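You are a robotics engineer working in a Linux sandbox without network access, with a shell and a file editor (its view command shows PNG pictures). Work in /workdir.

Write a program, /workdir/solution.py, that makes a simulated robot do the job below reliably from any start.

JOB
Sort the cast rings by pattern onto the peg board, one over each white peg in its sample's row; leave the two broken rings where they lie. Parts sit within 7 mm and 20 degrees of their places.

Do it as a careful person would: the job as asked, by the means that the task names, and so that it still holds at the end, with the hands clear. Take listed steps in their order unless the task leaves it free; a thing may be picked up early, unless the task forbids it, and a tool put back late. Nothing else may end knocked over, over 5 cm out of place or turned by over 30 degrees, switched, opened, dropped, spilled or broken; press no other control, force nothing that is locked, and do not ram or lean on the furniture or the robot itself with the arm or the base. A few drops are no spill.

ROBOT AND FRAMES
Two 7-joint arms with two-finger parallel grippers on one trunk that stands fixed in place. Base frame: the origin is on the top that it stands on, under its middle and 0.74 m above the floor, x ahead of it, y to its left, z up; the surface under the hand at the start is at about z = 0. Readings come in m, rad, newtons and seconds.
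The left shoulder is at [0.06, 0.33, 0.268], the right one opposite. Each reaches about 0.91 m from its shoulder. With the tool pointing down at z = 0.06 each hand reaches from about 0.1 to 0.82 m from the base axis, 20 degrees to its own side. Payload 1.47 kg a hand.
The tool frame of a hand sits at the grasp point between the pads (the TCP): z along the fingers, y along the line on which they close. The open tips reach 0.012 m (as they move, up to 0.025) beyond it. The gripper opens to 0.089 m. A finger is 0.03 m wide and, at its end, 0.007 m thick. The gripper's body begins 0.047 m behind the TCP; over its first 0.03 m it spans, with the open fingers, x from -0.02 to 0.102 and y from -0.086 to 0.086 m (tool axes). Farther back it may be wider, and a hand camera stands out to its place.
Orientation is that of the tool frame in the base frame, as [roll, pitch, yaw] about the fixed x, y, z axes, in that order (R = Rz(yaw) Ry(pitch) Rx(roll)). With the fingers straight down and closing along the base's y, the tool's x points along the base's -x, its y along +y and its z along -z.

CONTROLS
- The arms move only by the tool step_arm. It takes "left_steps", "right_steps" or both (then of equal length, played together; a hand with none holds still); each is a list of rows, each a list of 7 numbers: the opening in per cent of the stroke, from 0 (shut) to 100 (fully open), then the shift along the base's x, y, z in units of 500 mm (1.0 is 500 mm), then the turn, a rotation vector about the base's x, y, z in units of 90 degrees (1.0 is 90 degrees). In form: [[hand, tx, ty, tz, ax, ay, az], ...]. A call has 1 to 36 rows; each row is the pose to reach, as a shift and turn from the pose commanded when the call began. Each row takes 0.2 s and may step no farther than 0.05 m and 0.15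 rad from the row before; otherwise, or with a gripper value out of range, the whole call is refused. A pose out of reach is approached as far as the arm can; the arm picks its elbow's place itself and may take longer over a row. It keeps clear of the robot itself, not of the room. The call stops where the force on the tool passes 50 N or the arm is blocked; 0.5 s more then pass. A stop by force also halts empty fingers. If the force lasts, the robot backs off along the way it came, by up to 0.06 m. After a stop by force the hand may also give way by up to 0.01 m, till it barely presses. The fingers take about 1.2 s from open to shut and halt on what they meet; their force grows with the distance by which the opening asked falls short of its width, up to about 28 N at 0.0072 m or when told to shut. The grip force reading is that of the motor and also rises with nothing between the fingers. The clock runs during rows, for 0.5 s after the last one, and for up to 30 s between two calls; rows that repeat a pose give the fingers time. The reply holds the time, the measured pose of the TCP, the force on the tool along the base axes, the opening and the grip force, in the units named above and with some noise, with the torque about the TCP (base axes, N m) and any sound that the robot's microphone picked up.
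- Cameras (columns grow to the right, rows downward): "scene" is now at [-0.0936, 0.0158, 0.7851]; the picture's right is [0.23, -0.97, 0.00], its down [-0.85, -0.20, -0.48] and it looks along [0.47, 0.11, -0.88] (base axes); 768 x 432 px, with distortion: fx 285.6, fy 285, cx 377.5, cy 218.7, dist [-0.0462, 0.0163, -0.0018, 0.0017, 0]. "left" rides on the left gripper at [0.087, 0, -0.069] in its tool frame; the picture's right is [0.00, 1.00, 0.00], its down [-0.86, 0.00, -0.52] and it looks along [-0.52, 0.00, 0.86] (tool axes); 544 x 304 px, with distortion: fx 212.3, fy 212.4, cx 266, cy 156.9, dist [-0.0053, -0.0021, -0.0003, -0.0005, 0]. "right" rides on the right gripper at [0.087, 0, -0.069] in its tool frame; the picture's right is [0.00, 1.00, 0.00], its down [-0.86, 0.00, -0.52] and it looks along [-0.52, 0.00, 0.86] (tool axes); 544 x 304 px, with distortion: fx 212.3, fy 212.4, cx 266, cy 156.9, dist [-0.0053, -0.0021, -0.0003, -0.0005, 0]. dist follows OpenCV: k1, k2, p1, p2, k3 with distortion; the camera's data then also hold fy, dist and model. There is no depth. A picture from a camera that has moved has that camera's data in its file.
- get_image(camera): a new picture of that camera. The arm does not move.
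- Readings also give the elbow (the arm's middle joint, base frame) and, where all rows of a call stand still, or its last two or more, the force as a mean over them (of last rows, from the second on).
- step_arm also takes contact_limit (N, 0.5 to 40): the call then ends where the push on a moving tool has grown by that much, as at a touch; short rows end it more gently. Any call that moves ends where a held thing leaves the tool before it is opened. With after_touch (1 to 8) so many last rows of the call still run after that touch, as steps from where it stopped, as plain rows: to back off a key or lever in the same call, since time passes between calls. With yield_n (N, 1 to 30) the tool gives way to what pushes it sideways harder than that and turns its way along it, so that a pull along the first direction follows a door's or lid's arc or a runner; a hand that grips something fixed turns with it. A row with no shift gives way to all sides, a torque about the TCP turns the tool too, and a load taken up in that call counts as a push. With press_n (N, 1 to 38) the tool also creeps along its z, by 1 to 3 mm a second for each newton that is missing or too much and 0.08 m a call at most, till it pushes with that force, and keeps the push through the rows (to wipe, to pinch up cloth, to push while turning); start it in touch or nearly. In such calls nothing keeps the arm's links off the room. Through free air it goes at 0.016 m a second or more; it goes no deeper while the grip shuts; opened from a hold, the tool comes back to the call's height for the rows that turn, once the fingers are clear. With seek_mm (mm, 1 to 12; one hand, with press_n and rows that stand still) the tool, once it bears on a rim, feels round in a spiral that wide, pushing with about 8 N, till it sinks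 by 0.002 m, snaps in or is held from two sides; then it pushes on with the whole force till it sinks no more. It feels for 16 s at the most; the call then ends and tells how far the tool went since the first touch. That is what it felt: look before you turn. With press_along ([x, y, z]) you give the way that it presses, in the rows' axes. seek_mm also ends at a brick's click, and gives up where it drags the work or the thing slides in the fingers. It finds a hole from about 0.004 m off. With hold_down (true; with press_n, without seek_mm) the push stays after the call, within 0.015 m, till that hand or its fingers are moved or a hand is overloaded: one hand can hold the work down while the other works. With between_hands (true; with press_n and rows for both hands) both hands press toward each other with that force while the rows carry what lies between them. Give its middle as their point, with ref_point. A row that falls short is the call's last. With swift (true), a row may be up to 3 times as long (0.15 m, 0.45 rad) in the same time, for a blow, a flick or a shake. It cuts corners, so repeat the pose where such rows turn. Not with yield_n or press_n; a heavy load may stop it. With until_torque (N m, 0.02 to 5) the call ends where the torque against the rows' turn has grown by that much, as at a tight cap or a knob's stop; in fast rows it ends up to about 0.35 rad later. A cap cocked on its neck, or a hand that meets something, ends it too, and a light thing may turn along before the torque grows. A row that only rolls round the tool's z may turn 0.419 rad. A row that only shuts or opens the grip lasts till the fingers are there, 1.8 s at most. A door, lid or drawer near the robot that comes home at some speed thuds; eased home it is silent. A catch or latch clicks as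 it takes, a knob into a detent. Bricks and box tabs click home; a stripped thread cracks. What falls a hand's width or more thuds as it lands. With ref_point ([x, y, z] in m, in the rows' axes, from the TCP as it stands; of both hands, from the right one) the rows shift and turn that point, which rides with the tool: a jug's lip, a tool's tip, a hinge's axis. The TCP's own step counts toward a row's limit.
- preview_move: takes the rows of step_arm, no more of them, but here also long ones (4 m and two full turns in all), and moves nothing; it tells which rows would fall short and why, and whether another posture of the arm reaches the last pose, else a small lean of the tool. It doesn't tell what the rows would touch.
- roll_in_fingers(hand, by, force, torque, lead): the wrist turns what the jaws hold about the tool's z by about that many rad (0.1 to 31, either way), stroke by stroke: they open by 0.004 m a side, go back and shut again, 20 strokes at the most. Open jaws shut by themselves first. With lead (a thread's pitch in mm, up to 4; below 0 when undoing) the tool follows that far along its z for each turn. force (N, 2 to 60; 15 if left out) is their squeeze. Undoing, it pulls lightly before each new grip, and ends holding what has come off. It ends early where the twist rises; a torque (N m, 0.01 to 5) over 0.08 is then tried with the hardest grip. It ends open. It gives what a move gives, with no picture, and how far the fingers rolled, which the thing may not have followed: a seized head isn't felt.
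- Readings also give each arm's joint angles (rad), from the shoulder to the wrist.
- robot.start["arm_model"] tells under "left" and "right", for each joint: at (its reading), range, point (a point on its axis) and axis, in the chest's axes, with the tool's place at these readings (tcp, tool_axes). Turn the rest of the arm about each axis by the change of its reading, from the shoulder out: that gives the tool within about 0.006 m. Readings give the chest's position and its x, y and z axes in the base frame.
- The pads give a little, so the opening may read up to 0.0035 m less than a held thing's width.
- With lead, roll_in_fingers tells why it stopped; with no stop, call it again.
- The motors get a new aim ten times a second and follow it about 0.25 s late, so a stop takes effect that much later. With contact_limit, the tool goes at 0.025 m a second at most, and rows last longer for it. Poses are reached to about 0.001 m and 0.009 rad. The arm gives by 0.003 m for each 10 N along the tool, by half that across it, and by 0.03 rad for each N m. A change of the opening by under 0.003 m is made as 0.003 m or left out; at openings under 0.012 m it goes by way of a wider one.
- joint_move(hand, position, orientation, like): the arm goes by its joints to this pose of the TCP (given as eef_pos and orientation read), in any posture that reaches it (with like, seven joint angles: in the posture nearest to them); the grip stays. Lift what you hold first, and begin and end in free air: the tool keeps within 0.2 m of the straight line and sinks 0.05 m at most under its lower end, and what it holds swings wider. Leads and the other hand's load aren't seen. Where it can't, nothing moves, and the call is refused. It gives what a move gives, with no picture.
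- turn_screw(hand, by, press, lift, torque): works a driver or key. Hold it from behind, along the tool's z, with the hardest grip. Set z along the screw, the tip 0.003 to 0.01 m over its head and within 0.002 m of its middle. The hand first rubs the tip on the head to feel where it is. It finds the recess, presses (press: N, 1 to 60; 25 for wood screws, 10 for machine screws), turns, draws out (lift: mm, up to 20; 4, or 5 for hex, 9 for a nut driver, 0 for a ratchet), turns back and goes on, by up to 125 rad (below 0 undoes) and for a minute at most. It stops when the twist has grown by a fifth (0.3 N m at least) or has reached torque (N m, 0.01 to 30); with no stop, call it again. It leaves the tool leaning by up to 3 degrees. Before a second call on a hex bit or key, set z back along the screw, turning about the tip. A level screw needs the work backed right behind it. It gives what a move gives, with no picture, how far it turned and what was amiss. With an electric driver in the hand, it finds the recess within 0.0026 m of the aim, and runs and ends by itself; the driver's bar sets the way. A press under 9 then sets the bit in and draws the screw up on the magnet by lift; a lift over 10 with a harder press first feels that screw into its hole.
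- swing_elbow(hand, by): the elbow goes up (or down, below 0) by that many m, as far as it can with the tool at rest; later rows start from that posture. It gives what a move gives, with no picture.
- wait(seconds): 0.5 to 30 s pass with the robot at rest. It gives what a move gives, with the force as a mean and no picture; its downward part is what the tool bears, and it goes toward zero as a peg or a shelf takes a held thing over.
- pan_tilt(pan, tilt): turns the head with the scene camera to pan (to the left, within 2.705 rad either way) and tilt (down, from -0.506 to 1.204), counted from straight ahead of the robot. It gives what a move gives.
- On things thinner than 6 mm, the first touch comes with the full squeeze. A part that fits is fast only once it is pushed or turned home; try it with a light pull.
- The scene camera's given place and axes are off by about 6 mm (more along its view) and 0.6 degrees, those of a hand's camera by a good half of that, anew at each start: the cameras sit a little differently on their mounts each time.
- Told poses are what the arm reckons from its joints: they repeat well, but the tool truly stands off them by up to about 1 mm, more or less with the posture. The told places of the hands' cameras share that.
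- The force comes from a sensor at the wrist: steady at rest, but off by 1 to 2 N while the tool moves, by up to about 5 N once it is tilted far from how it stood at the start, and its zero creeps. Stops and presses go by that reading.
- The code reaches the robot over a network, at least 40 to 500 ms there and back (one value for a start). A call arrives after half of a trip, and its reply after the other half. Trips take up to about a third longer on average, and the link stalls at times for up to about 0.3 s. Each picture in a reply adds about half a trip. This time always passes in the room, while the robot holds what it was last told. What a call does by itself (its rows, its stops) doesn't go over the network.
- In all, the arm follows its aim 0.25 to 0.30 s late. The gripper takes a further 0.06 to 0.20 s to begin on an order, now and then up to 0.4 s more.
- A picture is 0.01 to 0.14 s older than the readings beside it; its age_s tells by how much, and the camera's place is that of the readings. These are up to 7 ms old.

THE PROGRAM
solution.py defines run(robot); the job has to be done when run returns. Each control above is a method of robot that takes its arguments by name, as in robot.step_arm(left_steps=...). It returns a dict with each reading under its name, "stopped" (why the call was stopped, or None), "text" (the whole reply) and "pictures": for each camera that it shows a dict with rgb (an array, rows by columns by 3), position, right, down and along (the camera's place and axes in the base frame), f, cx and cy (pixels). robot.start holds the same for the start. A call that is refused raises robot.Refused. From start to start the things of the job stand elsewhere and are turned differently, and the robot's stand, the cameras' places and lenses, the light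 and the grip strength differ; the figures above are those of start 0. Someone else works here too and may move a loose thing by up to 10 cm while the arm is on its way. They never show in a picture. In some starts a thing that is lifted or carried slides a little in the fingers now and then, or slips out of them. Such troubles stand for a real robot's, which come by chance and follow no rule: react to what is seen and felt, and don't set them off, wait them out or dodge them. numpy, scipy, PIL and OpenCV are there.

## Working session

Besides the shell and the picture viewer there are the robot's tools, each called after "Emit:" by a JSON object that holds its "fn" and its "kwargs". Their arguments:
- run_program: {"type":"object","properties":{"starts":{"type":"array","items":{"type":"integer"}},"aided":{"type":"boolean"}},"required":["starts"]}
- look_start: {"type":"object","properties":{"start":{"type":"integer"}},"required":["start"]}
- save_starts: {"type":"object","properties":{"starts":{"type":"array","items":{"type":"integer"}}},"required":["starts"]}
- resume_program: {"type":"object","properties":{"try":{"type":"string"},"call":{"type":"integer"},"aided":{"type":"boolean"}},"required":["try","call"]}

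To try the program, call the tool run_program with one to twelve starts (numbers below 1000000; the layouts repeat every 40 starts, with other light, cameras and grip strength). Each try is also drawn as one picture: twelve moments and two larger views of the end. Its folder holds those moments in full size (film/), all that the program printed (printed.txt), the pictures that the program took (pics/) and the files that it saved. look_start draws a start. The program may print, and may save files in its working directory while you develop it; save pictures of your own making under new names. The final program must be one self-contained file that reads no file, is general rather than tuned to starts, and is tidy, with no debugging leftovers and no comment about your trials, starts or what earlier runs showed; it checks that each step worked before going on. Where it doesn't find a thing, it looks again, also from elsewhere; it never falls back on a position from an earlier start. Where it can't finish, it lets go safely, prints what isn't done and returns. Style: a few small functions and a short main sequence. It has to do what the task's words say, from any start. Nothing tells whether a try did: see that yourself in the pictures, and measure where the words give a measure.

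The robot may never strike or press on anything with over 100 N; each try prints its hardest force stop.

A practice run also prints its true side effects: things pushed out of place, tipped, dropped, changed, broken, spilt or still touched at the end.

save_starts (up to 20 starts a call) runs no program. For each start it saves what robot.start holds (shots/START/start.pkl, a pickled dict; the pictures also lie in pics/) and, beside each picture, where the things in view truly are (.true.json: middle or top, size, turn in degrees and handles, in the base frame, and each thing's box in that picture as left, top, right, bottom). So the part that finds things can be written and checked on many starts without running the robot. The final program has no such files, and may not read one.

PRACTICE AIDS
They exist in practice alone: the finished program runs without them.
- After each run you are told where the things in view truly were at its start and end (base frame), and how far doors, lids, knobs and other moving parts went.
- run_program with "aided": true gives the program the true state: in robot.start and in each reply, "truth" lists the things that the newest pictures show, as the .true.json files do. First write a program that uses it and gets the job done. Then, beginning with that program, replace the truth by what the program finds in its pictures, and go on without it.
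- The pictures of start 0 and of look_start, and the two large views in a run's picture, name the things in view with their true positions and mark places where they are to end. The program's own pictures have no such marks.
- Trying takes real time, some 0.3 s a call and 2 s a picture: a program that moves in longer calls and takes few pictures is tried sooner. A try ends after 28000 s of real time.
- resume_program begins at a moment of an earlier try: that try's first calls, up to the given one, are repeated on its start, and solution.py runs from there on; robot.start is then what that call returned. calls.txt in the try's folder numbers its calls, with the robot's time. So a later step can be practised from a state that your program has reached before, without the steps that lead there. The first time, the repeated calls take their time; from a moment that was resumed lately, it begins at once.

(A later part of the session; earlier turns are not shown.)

View /workdir/dev/v1.png

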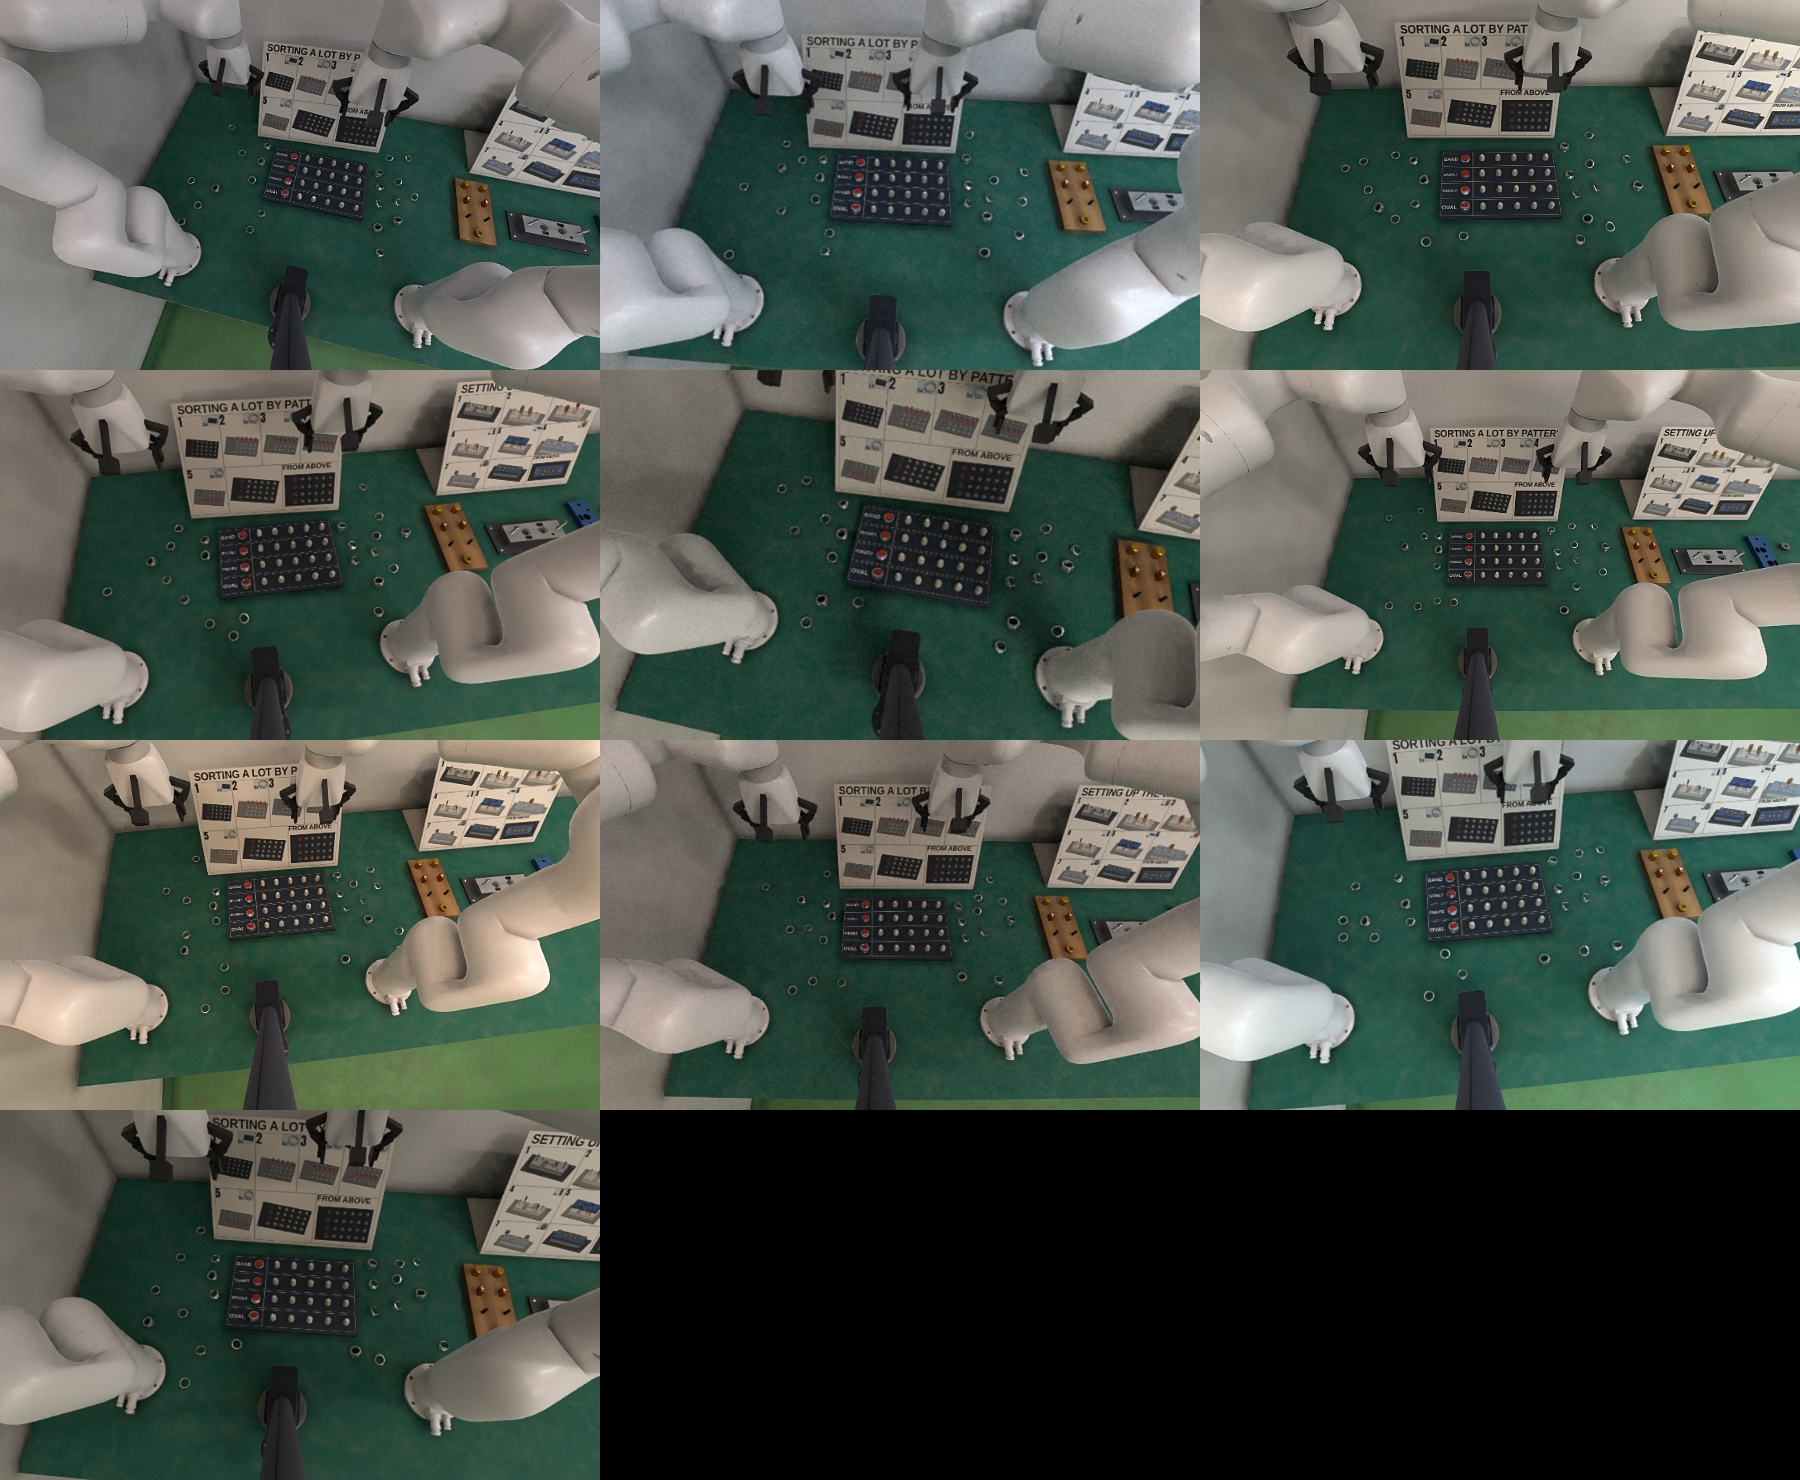

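View /workdir/dev/v3.png

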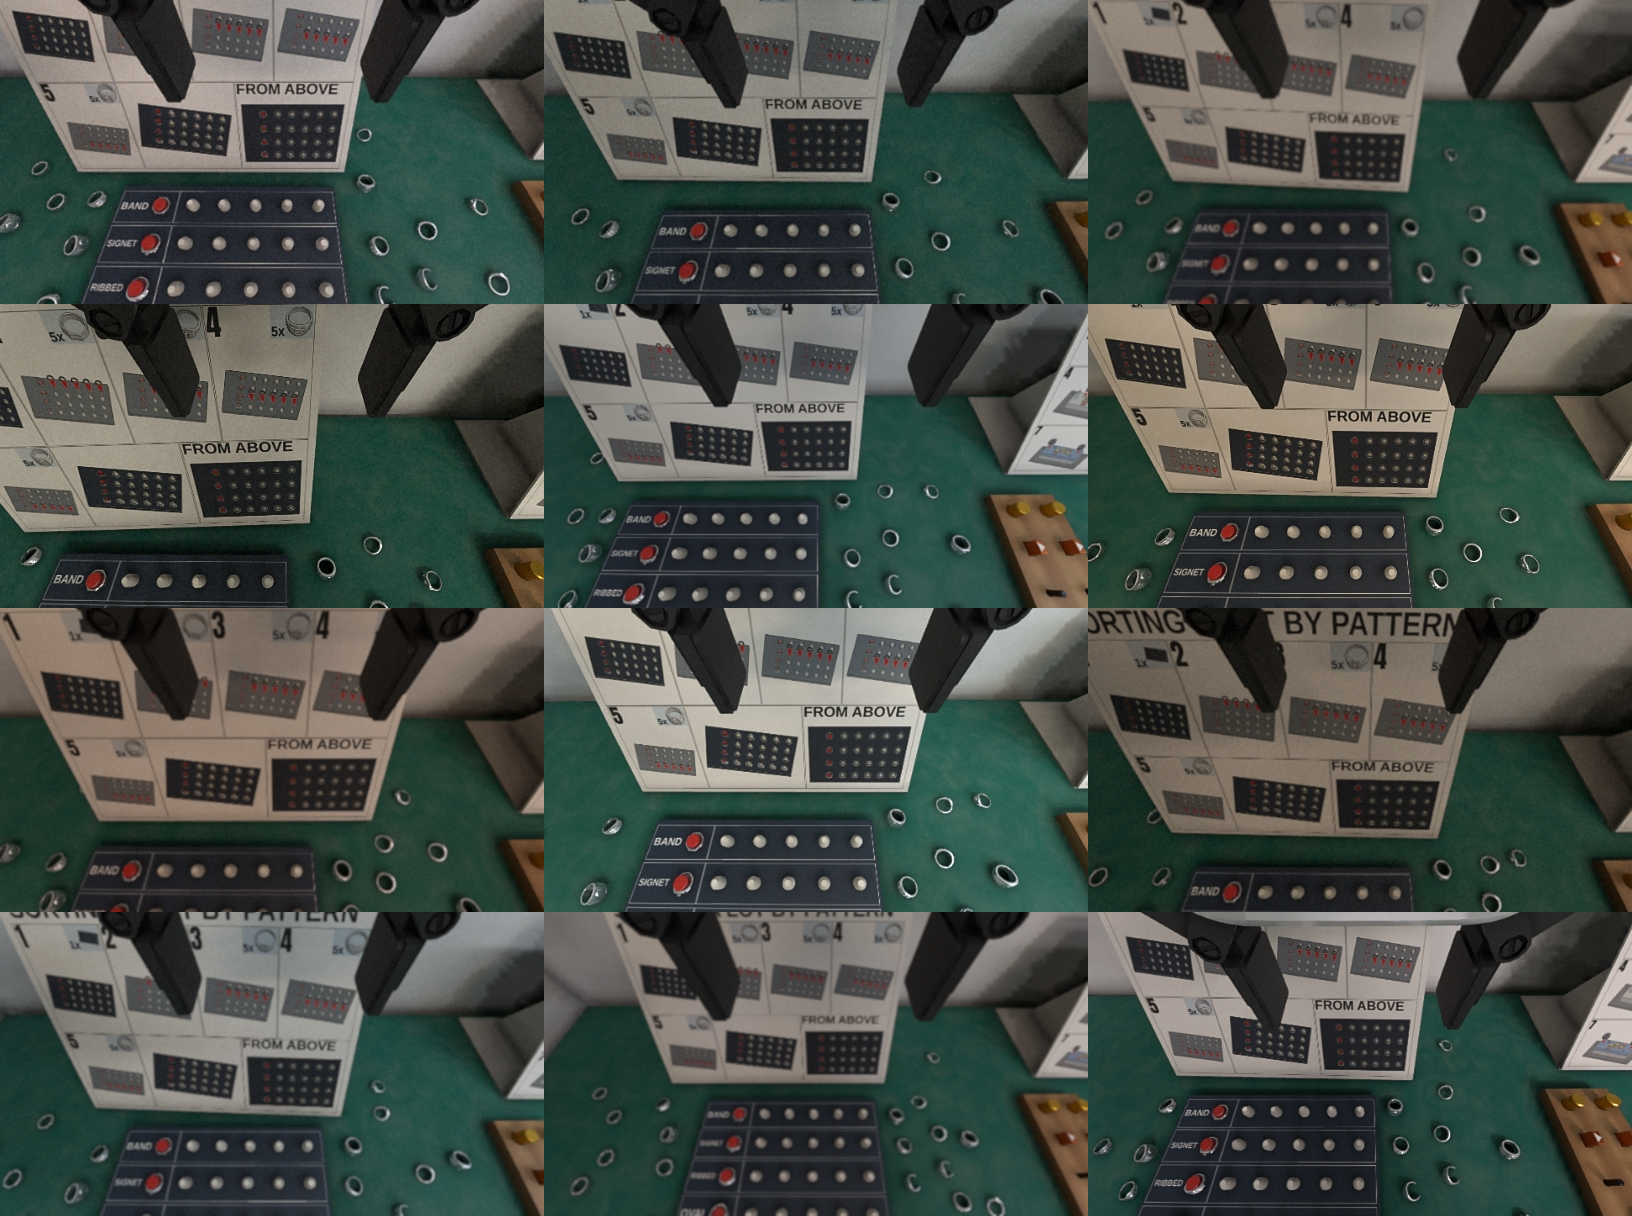

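```bash
cd /workdir; cat > dev/a.py <<'E'
import pickle, cv2, json, numpy as np
W=1400
img=np.full((1000,W,3),255,np.uint8)
col={'band':(0,0,255),'signet':(0,160,0),'ribbed':(255,0,0),'oval':(0,0,0)}
def P(x,y): return int(W/2-y*1300), int(950-x*1300)
for g in np.arange(-.5,.71,.1):
    cv2.line(img,P(0,g),P(.7,g),(220,220,220)); cv2.line(img,P(g,-.5),P(g,.5),(220,220,220))
    cv2.putText(img,f'{g:.1f}',P(-.02,g),0,.4,(0,0,0)); cv2.putText(img,f'{g:.1f}',P(g,.52),0,.4,(0,0,0))
sizes=set()
for i in range(20):
    t=json.load(open(f'shots/{i}/pics/000_scene.true.json'))['things']
    ps=np.array([x['centre'][:2] for x in t])
    d=np.linalg.norm(ps[:,None]-ps[None],axis=2)+np.eye(len(ps))
    s=pickle.load(open(f'shots/{i}/start.pkl','rb'))
    print(i,round(d.min(),3),s['left_eef_pos'],s['right_eef_pos'],s['head pan, tilt'],[(round(p['f']),p['cx'],p['cy']) for p in s['pictures'].values()], s['pictures']['left']['position']-s['left_eef_pos'])
    for x in t:
        k=x['name'].split()[1]
        sizes.add((x['name'],tuple(x['size']),x['tilt'],x['centre'][2]))
        cv2.circle(img,P(*x['centre'][:2]),4,col.get(k,(255,0,255)),-1)
cv2.imwrite('dev/v1.png',img)
for s in sorted(sizes): print(s)
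im=cv2.imread('shots/4/pics/000_scene.png')[140:280,300:520]
cv2.imwrite('dev/v2.png',cv2.resize(im,None,fx=5,fy=5,interpolation=cv2.INTER_CUBIC))
E
python3 dev/a.py
```

```text
0 0.063 [0.473, 0.2653, 0.2386] [0.3837, -0.0782, 0.3202] [0.234, 1.066] [(286, 377.5, 218.7), (212, 266.0, 156.9), (212, 266.0, 156.9)] [-0.087   0.0009  0.0694]
1 0.047 [0.4069, 0.2206, 0.2772] [0.4554, -0.0825, 0.247] [0.054, 1.035] [(341, 377.5, 218.7), (212, 266.0, 156.9), (212, 266.0, 156.9)] [-0.0872  0.0004  0.0694]
2 0.053 [0.3919, 0.2469, 0.308] [0.4397, -0.1438, 0.257] [-0.007, 1.086] [(332, 377.5, 218.7), (212, 266.0, 156.9), (212, 266.0, 156.9)] [-0.0866 -0.0008  0.0696]
3 0.049 [0.4102, 0.2138, 0.3066] [0.4259, -0.1826, 0.2983] [-0.112, 1.079] [(335, 377.5, 218.7), (212, 266.0, 156.9), (212, 266.0, 156.9)] [-0.0865  0.0011  0.0695]
4 0.057 [0.395, 0.2413, 0.3437] [0.4376, -0.1507, 0.2601] [0.197, 1.145] [(380, 377.5, 218.7), (212, 266.0, 156.9), (212, 266.0, 156.9)] [-0.0864 -0.001   0.0696]
5 0.049 [0.3576, 0.1588, 0.3352] [0.4079, -0.2191, 0.2879] [0.003, 1.077] [(274, 377.5, 218.7), (212, 266.0, 156.9), (212, 266.0, 156.9)] [-0.0855  0.      0.0694]
6 0.059 [0.4184, 0.1984, 0.3081] [0.4351, -0.1576, 0.2531] [-0.108, 1.154] [(291, 377.5, 218.7), (212, 266.0, 156.9), (212, 266.0, 156.9)] [-0.0871 -0.0008  0.0695]
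7 0.051 [0.4139, 0.2069, 0.2922] [0.4689, -0.1631, 0.2682] [0.002, 1.07] [(303, 377.5, 218.7), (212, 266.0, 156.9), (212, 266.0, 156.9)] [-0.087  -0.0007  0.0694]
8 0.047 [0.4173, 0.1992, 0.2703] [0.4394, -0.146, 0.2555] [-0.089, 1.134] [(346, 377.5, 218.7), (212, 266.0, 156.9), (212, 266.0, 156.9)] [-0.0857  0.0003  0.0695]
9 0.046 [0.3435, 0.188, 0.3391] [0.4528, -0.0971, 0.2836] [0.072, 1.136] [(344, 377.5, 218.7), (212, 266.0, 156.9), (212, 266.0, 156.9)] [-8.73e-02 -1.00e-04  6.92e-02]
10 0.05 [0.4154, 0.2041, 0.2433] [0.4401, -0.1431, 0.2898] [-0.129, 1.115] [(272, 377.5, 218.7), (212, 266.0, 156.9), (212, 266.0, 156.9)] [-0.0858  0.0002  0.0698]
11 0.045 [0.4091, 0.2172, 0.2854] [0.3746, -0.1159, 0.3236] [-0.236, 1.087] [(289, 377.5, 218.7), (212, 266.0, 156.9), (212, 266.0, 156.9)] [-0.0876 -0.0004  0.0696]
12 0.05 [0.4187, 0.1972, 0.293] [0.4396, -0.1462, 0.2639] [0.147, 1.038] [(312, 377.5, 218.7), (212, 266.0, 156.9), (212, 266.0, 156.9)] [-0.0875 -0.0002  0.0698]
13 0.052 [0.4304, 0.1689, 0.2883] [0.4262, -0.1797, 0.2788] [-0.133, 1.105] [(286, 377.5, 218.7), (212, 266.0, 156.9), (212, 266.0, 156.9)] [-0.0871 -0.0007  0.0694]
14 0.052 [0.4032, 0.2278, 0.2724] [0.3692, -0.1332, 0.3112] [0.047, 1.133] [(315, 377.5, 218.7), (212, 266.0, 156.9), (212, 266.0, 156.9)] [-0.0873 -0.0008  0.0692]
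15 0.046 [0.414, 0.2069, 0.2657] [0.4552, -0.0834, 0.2498] [0.119, 1.098] [(276, 377.5, 218.7), (212, 266.0, 156.9), (212, 266.0, 156.9)] [-0.0872 -0.001   0.0697]
16 0.055 [0.4189, 0.1969, 0.249] [0.4235, -0.1862, 0.258] [-0.005, 1.004] [(360, 377.5, 218.7), (212, 266.0, 156.9), (212, 266.0, 156.9)] [-8.60e-02 -1.00e-04  6.97e-02]
17 0.06 [0.3855, 0.2562, 0.346] [0.3817, -0.0899, 0.3209] [0.122, 1.119] [(378, 377.5, 218.7), (212, 266.0, 156.9), (212, 266.0, 156.9)] [-0.0864 -0.001   0.0694]
18 0.045 [0.4022, 0.2285, 0.3251] [0.4453, -0.1265, 0.2603] [-0.394, 0.976] [(293, 377.5, 218.7), (212, 266.0, 156.9), (212, 266.0, 156.9)] [-0.0878 -0.0001  0.0693]
19 0.051 [0.3943, 0.2423, 0.3137] [0.3831, -0.0802, 0.2865] [0.147, 1.148] [(281, 377.5, 218.7), (212, 266.0, 156.9), (212, 266.0, 156.9)] [-0.0862 -0.0003  0.0692]
('cast band ring', (0.023, 0.023, 0.006), 1, 0.003)
('cast oval ring', (0.025, 0.024, 0.016), 10, 0.006)
('cast ribbed ring', (0.023, 0.022, 0.012), 10, 0.004)
('cast signet ring', (0.026, 0.022, 0.01), 8, 0.003)
```

View /workdir/dev/v1.png

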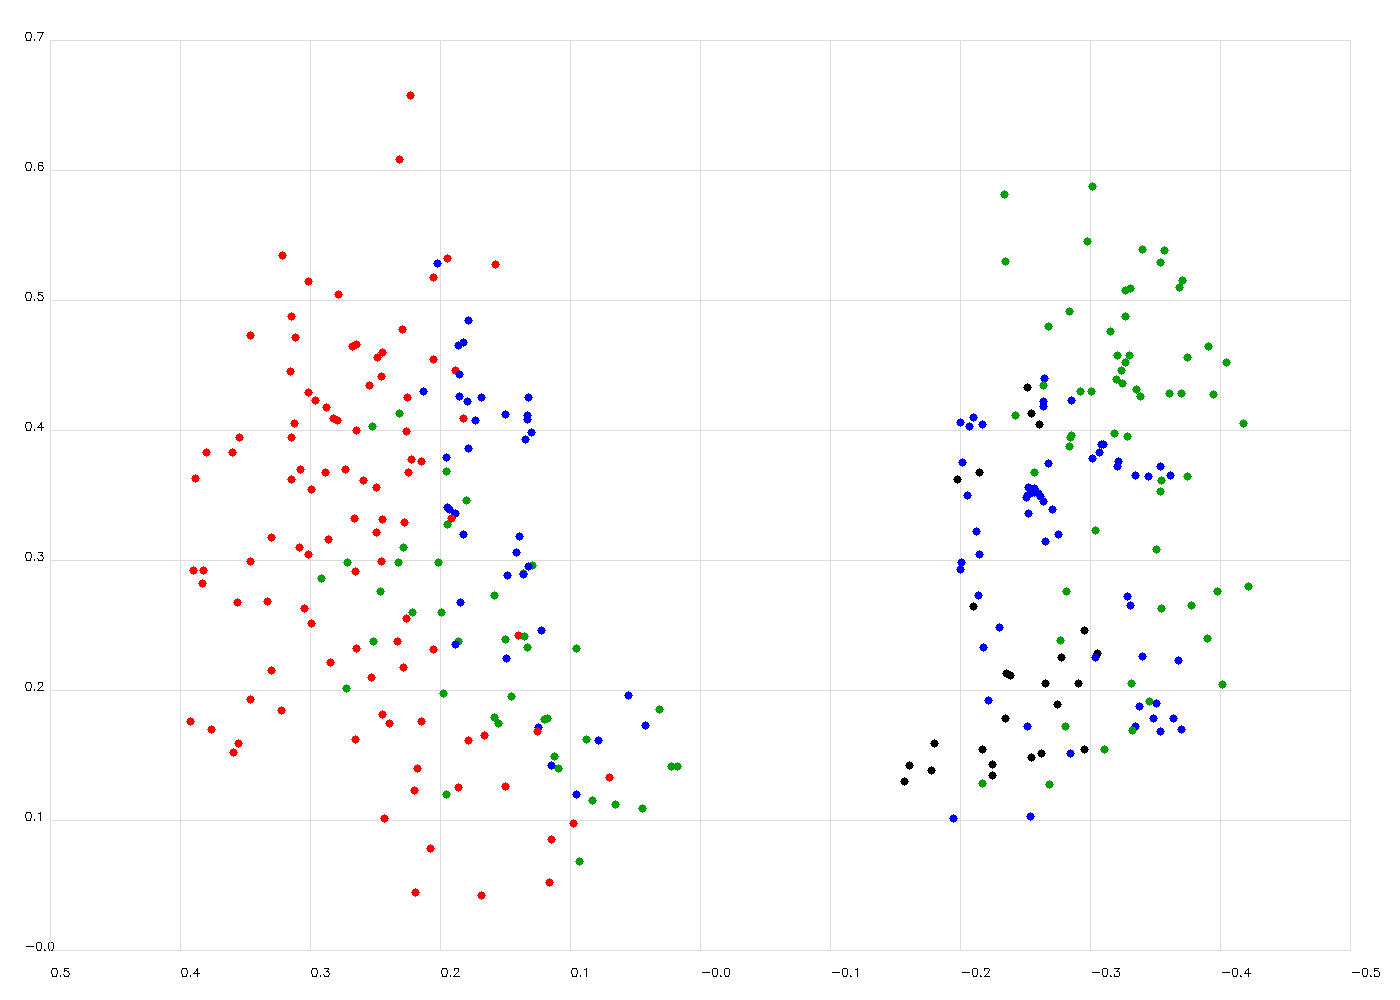

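View /workdir/dev/v2.png

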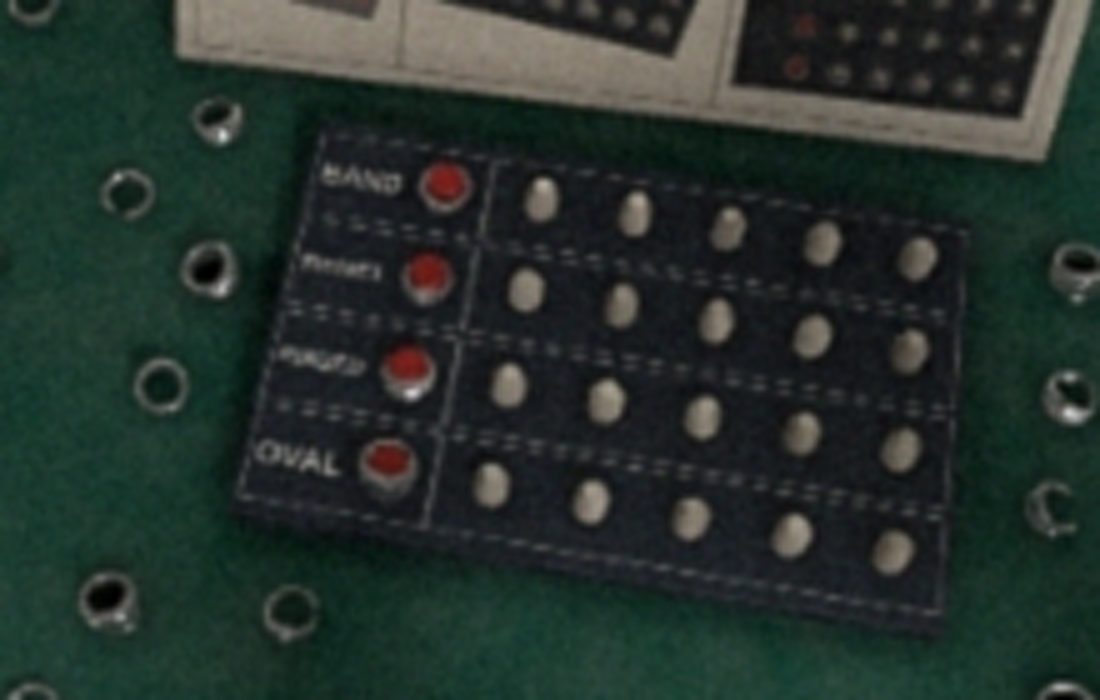

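```bash
cd /workdir; cat > solution.py <<'E'
import numpy as np, time, pickle
from scipy.spatial.transform import Rotation as Rot

def down(yaw=0., pitch=0.):
    return Rot.from_euler('z', yaw) * Rot.from_euler('y', pitch) * Rot.from_euler('y', np.pi)

class Arm:
    def __init__(s, robot, side):
        s.robot, s.side = robot, side
        s.read(robot.start); s.p, s.R = s.pos, s.rot; s.grip = 100
    def read(s, r):
        s.last = r
        s.pos = np.array(r[s.side + '_eef_pos']); s.rot = Rot.from_euler('xyz', r[s.side + '_orientation'])
    def go(s, p, R=None, grip=None, step=0.04, **kw):
        R = s.R if R is None else R
        if grip is not None: s.grip = grip
        d = np.array(p) - s.p; w = (R * s.R.inv()).as_rotvec()
        n = max(1, int(np.ceil(max(np.linalg.norm(d) / step, np.linalg.norm(w) / 0.14))))
        rows = [[s.grip, *(d * k / n / 0.5), *(w * k / n / (np.pi / 2))] for k in range(1, n + 1)]
        r = s.robot.step_arm(**{s.side + '_steps': rows}, **kw)
        s.read(r); s.p, s.R = np.array(p), R
        if r['stopped']: s.p = s.pos
        print(r['t'], r['stopped'], list(r['pictures']), s.pos, s.pos - p, r[s.side + '_grip_width'], r[s.side + '_wrist_force'])
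        return r

def run(robot):
    L, R = Arm(robot, 'left'), Arm(robot, 'right')
    print(robot.start['truth'])
    r = R.go([0.38, -0.03, 0.25])
    print(r['text']); print(r.keys()); print(r.get('truth'))
    r = robot.get_image(camera='right'); print(r['text']); print(r.keys()); print(r.get('truth'))
    R.go([0.40, -0.03, 0.12]); robot.get_image(camera='right')
    R.go([0.40, 0.06, 0.07]); robot.get_image(camera='right')
    R.go([0.47, 0.06, 0.07]); robot.get_image(camera='right')
    R.go([0.47, -0.12, 0.07]); robot.get_image(camera='right')
    R.go([0.47, -0.12, 0.10], down(0, -0.4)); robot.get_image(camera='right')
    R.go([0.44, -0.25, 0.08], down()); robot.get_image(camera='right')
    R.go([0.44, -0.25, 0.04], down()); robot.get_image(camera='right')
    R.go([0.32, -0.25, 0.04], down()); robot.get_image(camera='right')
    R.go([0.32, -0.25, 0.06], down())
    R.go([0.2, -0.1, 0.06], down())
    for g in (100, 60, 45, 35, 25, 0):
        R.go([0.2, -0.1, 0.04], grip=g)
        R.go([0.2, -0.1, 0.04], grip=g)
        r = R.go([0.2, -0.1, 0.005], step=0.002, contact_limit=3)
        print(r['text'])
    R.go([0.2, -0.1, 0.06], down())
E
```

```text
(no output)
```

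Emit:
{"fn": "run_program", "kwargs": {"starts": [0], "aided": true}}

```text
start 0: the program ran to its end; ended at 47 s after 39 calls; force stops 0; side effects: none; picture: runs/003_start0/film.png
truly, at the start (base frame, m): cast band ring middle [0.292, 0.382, 0.003], turned -49.0 degrees; cast band ring middle [0.152, 0.359, 0.003], turned -86.0 degrees; cast band ring middle [0.215, 0.33, 0.003], turned 28.0 degrees; cast band ring middle [0.434, 0.254, 0.003], turned -1.0 degrees; cast band ring middle [0.534, 0.321, 0.003], turned -108.0 degrees; cast signet ring middle [0.174, 0.155, 0.003], turned 176.0 degrees; cast signet ring middle [0.545, -0.298, 0.003], turned 77.0 degrees; cast signet ring middle [0.397, -0.319, 0.003], turned -20.0 degrees; cast signet ring middle [0.53, -0.235, 0.003], turned -71.0 degrees; cast signet ring middle [0.233, 0.133, 0.003], turned -127.0 degrees; cast ribbed ring middle [0.339, 0.193, 0.004], turned -3.0 degrees; cast ribbed ring middle [0.41, -0.21, 0.004], turned 139.0 degrees; cast ribbed ring middle [0.484, 0.178, 0.004], turned -123.0 degrees; cast ribbed ring middle [0.192, -0.222, 0.004], turned 167.0 degrees; cast ribbed ring middle [0.44, -0.265, 0.004], turned -50.0 degrees; cast oval ring middle [0.264, -0.21, 0.006], turned -136.0 degrees
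truly, at the end (base frame, m): cast band ring middle [0.292, 0.382, 0.003], turned -49.0 degrees; cast band ring middle [0.152, 0.359, 0.003], turned -86.0 degrees; cast band ring middle [0.215, 0.33, 0.003], turned 28.0 degrees; cast band ring middle [0.434, 0.254, 0.003], turned -1.0 degrees; cast band ring middle [0.534, 0.321, 0.003], turned -108.0 degrees; cast signet ring middle [0.174, 0.155, 0.003], turned 176.0 degrees; cast signet ring middle [0.397, -0.319, 0.003], turned -20.0 degrees; cast signet ring middle [0.233, 0.133, 0.003], turned -127.0 degrees; cast ribbed ring middle [0.339, 0.193, 0.004], turned -3.0 degrees; cast ribbed ring middle [0.484, 0.178, 0.004], turned -123.0 degrees; cast ribbed ring middle [0.192, -0.222, 0.004], turned 167.0 degrees; cast ribbed ring middle [0.44, -0.265, 0.004], turned -50.0 degrees; cast oval ring middle [0.264, -0.21, 0.006], turned -136.0 degrees; cast oval ring middle [0.302, -0.267, 0.006], turned -158.0 degrees; cast oval ring middle [0.283, 0.296, 0.006], turned -74.0 degrees; cast oval ring middle [0.414, 0.182, 0.006], turned -92.0 degrees
0.0253] [-0.0011 -0.0009  0.0203] 0.0224 [-0.1, 0.0, 0.7]
t: 41.4
left_eef_pos: [0.473, 0.2653, 0.2386]
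left_orientation: [-3.142, 0.0, 3.141]
left_wrist_force: [0.2, 0.2, 0.1]
left_torque: [-0.04, 0.03, 0.01]
left_grip_width: 0.0887
left_grasp_force: 0.0
left_joint angles: [1.145, -0.3, -0.908, 2.194, -0.258, 1.148, -2.773]
left_elbow: [0.075, 0.3978, 0.5579]
right_eef_pos: [0.1989, -0.1009, 0.0253]
right_orientation: [3.14, 0.002, -3.14]
right_wrist_force: [-0.1, 0.0, 0.7]
right_torque: [-0.05, 0.0, -0.01]
right_grip_width: 0.0224
right_grasp_force: 0.4
right_joint angles: [0.929, -0.182, 0.115, 2.965, 0.058, 0.354, -2.155]
right_elbow: [0.054, -0.328, 0.566]
right joints allow a turn about the tool's z of: [5.585, -1.047]
chest position: [-0.0, -0.0, 0.2679]
chest axes: [[1.0, 0.0, 0.0], [0.0, 1.0, 0.0], [0.0, 0.0, 1.0]]
head pan, tilt: [0.234, 1.066]
stopped in row 9 (right hand): the force on the tool changed by as much as was asked; the commanded pose now lies on the row's line, as far along as the tool got
42.8 None [] [ 0.2002 -0.0998  0.0397] [ 0.0002  0.0002 -0.0003] 0.0 [-0.1, 0.2, -0.2]
43.7 None [] [ 0.2001 -0.0999  0.0396] [ 1.e-04  1.e-04 -4.e-04] 0.0 [-0.1, 0.2, -0.1]
46.4 stopped in row 10 (right hand): the force on the tool changed by as much as was asked; the commanded pose now lies on the row's line, as far along as the tool got [] [ 0.2007 -0.0994  0.0244] [0.0007 0.0006 0.0194] 0.0 [-0.1, 0.1, 0.6]
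t: 46.4
left_eef_pos: [0.473, 0.2653, 0.2386]
left_orientation: [-3.142, 0.0, 3.141]
left_wrist_force: [0.0, 0.2, 0.3]
left_torque: [-0.02, 0.0, 0.0]
left_grip_width: 0.0887
left_grasp_force: 0.1
left_joint angles: [1.145, -0.3, -0.908, 2.194, -0.258, 1.148, -2.773]
left_elbow: [0.075, 0.3978, 0.5579]
right_eef_pos: [0.2007, -0.0994, 0.0244]
right_orientation: [3.14, 0.002, -3.14]
right_wrist_force: [-0.1, 0.1, 0.6]
right_torque: [-0.05, 0.0, -0.01]
right_grip_width: 0.0
right_grasp_force: 22.9
right_joint angles: [0.927, -0.169, 0.113, 2.957, 0.054, 0.351, -2.157]
right_elbow: [0.0561, -0.3248, 0.5661]
right joints allow a turn about the tool's z of: [5.585, -1.047]
chest position: [-0.0, -0.0, 0.2679]
chest axes: [[1.0, 0.0, 0.0], [0.0, 1.0, 0.0], [0.0, 0.0, 1.0]]
head pan, tilt: [0.234, 1.066]
stopped in row 10 (right hand): the force on the tool changed by as much as was asked; the commanded pose now lies on the row's line, as far along as the tool got
47.2 None [] [ 0.1994 -0.1005  0.0597] [-0.0006 -0.0005 -0.0003] 0.0 [0.0, 0.4, 0.1]
```

```bash
cd /workdir; ls runs/003_start0 runs/003_start0/pics; grep -v -E "^(left_|right_|chest|head|t:|right j|stopped in)" runs/003_start0/printed.txt | cut -c1-330; cat runs/003_start0/calls.txt | head -8 | cut -c1-200
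cat > dev/m.py <<'E'
import sys,glob,cv2,numpy as np
def mont(files,out,cols=3,flip=True,s=1):
    ims=[cv2.imread(f) for f in files]
    ims=[cv2.resize(i[::-1,::-1] if flip else i,None,fx=s,fy=s,interpolation=cv2.INTER_CUBIC) for i in ims]
    while len(ims)%cols: ims.append(ims[0]*0)
    cv2.imwrite(out,np.vstack([np.hstack(ims[r:r+cols]) for r in range(0,len(ims),cols)]))
if __name__=='__main__':
    mont(sys.argv[4:],sys.argv[1],int(sys.argv[2]),True,float(sys.argv[3]))
E
python3 dev/m.py dev/v1.png 2 1.7 $(ls runs/003_start0/pics/*right.png | tail -8)
```

```text
runs/003_start0:
calls.txt
film
film.png
pics
printed.txt
solution.py

runs/003_start0/pics:
000_left.json
000_left.png
000_right.json
000_right.png
000_scene.json
000_scene.png
002_right.json
002_right.png
004_right.json
004_right.png
006_right.json
006_right.png
009_right.json
009_right.png
011_right.json
011_right.png
013_right.json
013_right.png
016_right.json
016_right.png
018_right.json
018_right.png
020_right.json
020_right.png
[{'name': 'cast band ring', 'centre': [0.292, 0.382, 0.003], 'size': [0.023, 0.023, 0.006], 'yaw': -49.0, 'tilt': 1, 'foot_top_z': [0.0, 0.006]}, {'name': 'cast band ring', 'centre': [0.152, 0.359, 0.003], 'size': [0.023, 0.023, 0.006], 'yaw': -86.0, 'tilt': 1, 'foot_top_z': [0.0, 0.006]}, {'name': 'cast band ring', 'centre': [0
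1.2 None [] [ 0.3801 -0.0295  0.2501] [1.e-04 5.e-04 1.e-04] 0.0887 [-0.2, 0.0, 0.0]
dict_keys(['stopped', 'text', 't', 'left_eef_pos', 'left_orientation', 'left_wrist_force', 'left_torque', 'left_grip_width', 'left_grasp_force', 'left_joint angles', 'left_elbow', 'right_eef_pos', 'right_orientation', 'right_wrist_force', 'right_torque', 'right_grip_width', 'right_grasp_force', 'right_joint angles', 'right_elbow
[{'name': 'cast band ring', 'centre': [0.292, 0.382, 0.003], 'size': [0.023, 0.023, 0.006], 'yaw': -49.0, 'tilt': 1, 'foot_top_z': [0.0, 0.006]}, {'name': 'cast band ring', 'centre': [0.152, 0.359, 0.003], 'size': [0.023, 0.023, 0.006], 'yaw': -86.0, 'tilt': 1, 'foot_top_z': [0.0, 0.006]}, {'name': 'cast band ring', 'centre': [0
taken
dict_keys(['stopped', 'text', 'taken', 'truth', 'pictures'])
[{'name': 'cast band ring', 'centre': [0.292, 0.382, 0.003], 'size': [0.023, 0.023, 0.006], 'yaw': -49.0, 'tilt': 1, 'foot_top_z': [0.0, 0.006]}, {'name': 'cast band ring', 'centre': [0.152, 0.359, 0.003], 'size': [0.023, 0.023, 0.006], 'yaw': -86.0, 'tilt': 1, 'foot_top_z': [0.0, 0.006]}, {'name': 'cast band ring', 'centre': [0
2.9 None [] [ 0.4005 -0.03    0.1199] [ 5.e-04  0.e+00 -1.e-04] 0.0887 [0.1, 0.3, -0.2]
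4.3 None [] [0.4005 0.0604 0.0696] [ 0.0005  0.0004 -0.0004] 0.0887 [-0.1, 0.1, 0.2]
5.6 None [] [0.4705 0.0609 0.0697] [ 0.0005  0.0009 -0.0003] 0.0887 [0.1, 0.3, 0.3]
7.4 None [] [ 0.4698 -0.1195  0.0702] [-0.0002  0.0005  0.0002] 0.0887 [-0.3, 0.5, 0.6]
9.0 None [] [ 0.4699 -0.1202  0.1002] [-1.e-04 -2.e-04  2.e-04] 0.0887 [0.1, -0.3, 0.2]
10.6 None [] [ 0.44   -0.25    0.0802] [0.     0.     0.0002] 0.0887 [0.0, -0.2, 0.1]
11.7 None [] [ 0.4405 -0.2501  0.0401] [ 5.e-04 -1.e-04  1.e-04] 0.0887 [0.3, 0.4, 0.1]
13.3 None [] [ 0.3194 -0.25    0.0399] [-0.0006  0.     -0.0001] 0.0887 [0.0, 0.2, -0.4]
14.3 None [] [ 0.32   -0.2501  0.06  ] [ 0.e+00 -1.e-04  0.e+00] 0.0887 [0.1, 0.1, -0.4]
16.0 None [] [ 0.1998 -0.0995  0.0598] [-0.0002  0.0005 -0.0002] 0.0887 [-0.1, 0.4, -0.3]
16.9 None [] [ 0.1998 -0.0998  0.0397] [-0.0002  0.0002 -0.0003] 0.0887 [-0.4, 0.0, -0.5]
17.8 None [] [ 0.1997 -0.1001  0.0397] [-3.e-04 -1.e-04 -3.e-04] 0.0887 [-0.2, 0.0, 0.0]
21.7 stopped in row 16 (right hand): the force on the tool changed by as much as was asked; the commanded pose now lies on the row's line, as far along as the tool got [] [ 0.2005 -0.0995  0.0124] [0.0005 0.0005 0.0074] 0.0887 [0.2, 0.5, 0.6]
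23.1 None [] [ 0.1993 -0.1008  0.0401] [-7.e-04 -8.e-04  1.e-04] 0.0532 [-0.1, 0.1, -0.2]
23.9 None [] [ 0.1993 -0.1008  0.0401] [-7.e-04 -8.e-04  1.e-04] 0.0532 [-0.2, 0.2, -0.1]
26.7 stopped in row 11 (right hand): the force on the tool changed by as much as was asked; the commanded pose now lies on the row's line, as far along as the tool got [] [ 0.1997 -0.0998  0.0224] [-0.0003  0.0002  0.0174] 0.0536 [0.1, 0.1, 0.7]
28.1 None [] [ 0.1997 -0.1008  0.0398] [-0.0003 -0.0008 -0.0002] 0.0405 [-0.1, 0.3, 0.0]
29.0 None [] [ 0.1997 -0.1009  0.0397] [-0.0003 -0.0009 -0.0003] 0.0405 [-0.2, 0.3, 0.0]
31.7 stopped in row 10 (right hand): the force on the tool changed by as much as was asked; the commanded pose now lies on the row's line, as far along as the tool got [] [ 0.2    -0.1002  0.0242] [ 0.     -0.0002  0.0192] 0.0405 [0.0, 0.0, 0.6]
33.1 None [] [ 0.2003 -0.1005  0.0403] [ 0.0003 -0.0005  0.0003] 0.0316 [-0.2, 0.1, -0.1]
34.0 None [] [ 0.2002 -0.1006  0.0402] [ 0.0002 -0.0006  0.0002] 0.0316 [-0.1, 0.2, -0.1]
36.6 stopped in row 10 (right hand): the force on the tool changed by as much as was asked; the commanded pose now lies on the row's line, as far along as the tool got [] [ 0.2007 -0.0996  0.0249] [0.0007 0.0004 0.0199] 0.0316 [0.3, 0.2, 0.4]
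38.0 None [] [ 0.1992 -0.1006  0.0401] [-8.e-04 -6.e-04  1.e-04] 0.0224 [-0.2, 0.1, -0.2]
38.9 None [] [ 0.1991 -0.1006  0.04  ] [-0.0009 -0.0006  0.    ] 0.0224 [-0.1, 0.2, -0.3]
41.4 stopped in row 9 (right hand): the force on the tool changed by as much as was asked; the commanded pose now lies on the row's line, as far along as the tool got [] [ 0.1989 -0.1009  0.0253] [-0.0011 -0.0009  0.0203] 0.0224 [-0.1, 0.0, 0.7]
42.8 None [] [ 0.2002 -0.0998  0.0397] [ 0.0002  0.0002 -0.0003] 0.0 [-0.1, 0.2, -0.2]
43.7 None [] [ 0.2001 -0.0999  0.0396] [ 1.e-04  1.e-04 -4.e-04] 0.0 [-0.1, 0.2, -0.1]
46.4 stopped in row 10 (right hand): the force on the tool changed by as much as was asked; the commanded pose now lies on the row's line, as far along as the tool got [] [ 0.2007 -0.0994  0.0244] [0.0007 0.0006 0.0194] 0.0 [-0.1, 0.1, 0.6]
47.2 None [] [ 0.1994 -0.1005  0.0597] [-0.0006 -0.0005 -0.0003] 0.0 [0.0, 0.4, 0.1]
1 1.2 s step_arm
2 1.4 s get_image
3 2.9 s step_arm
4 3.0 s get_image
5 4.3 s step_arm
6 4.5 s get_image
7 5.6 s step_arm
8 5.7 s get_image
```

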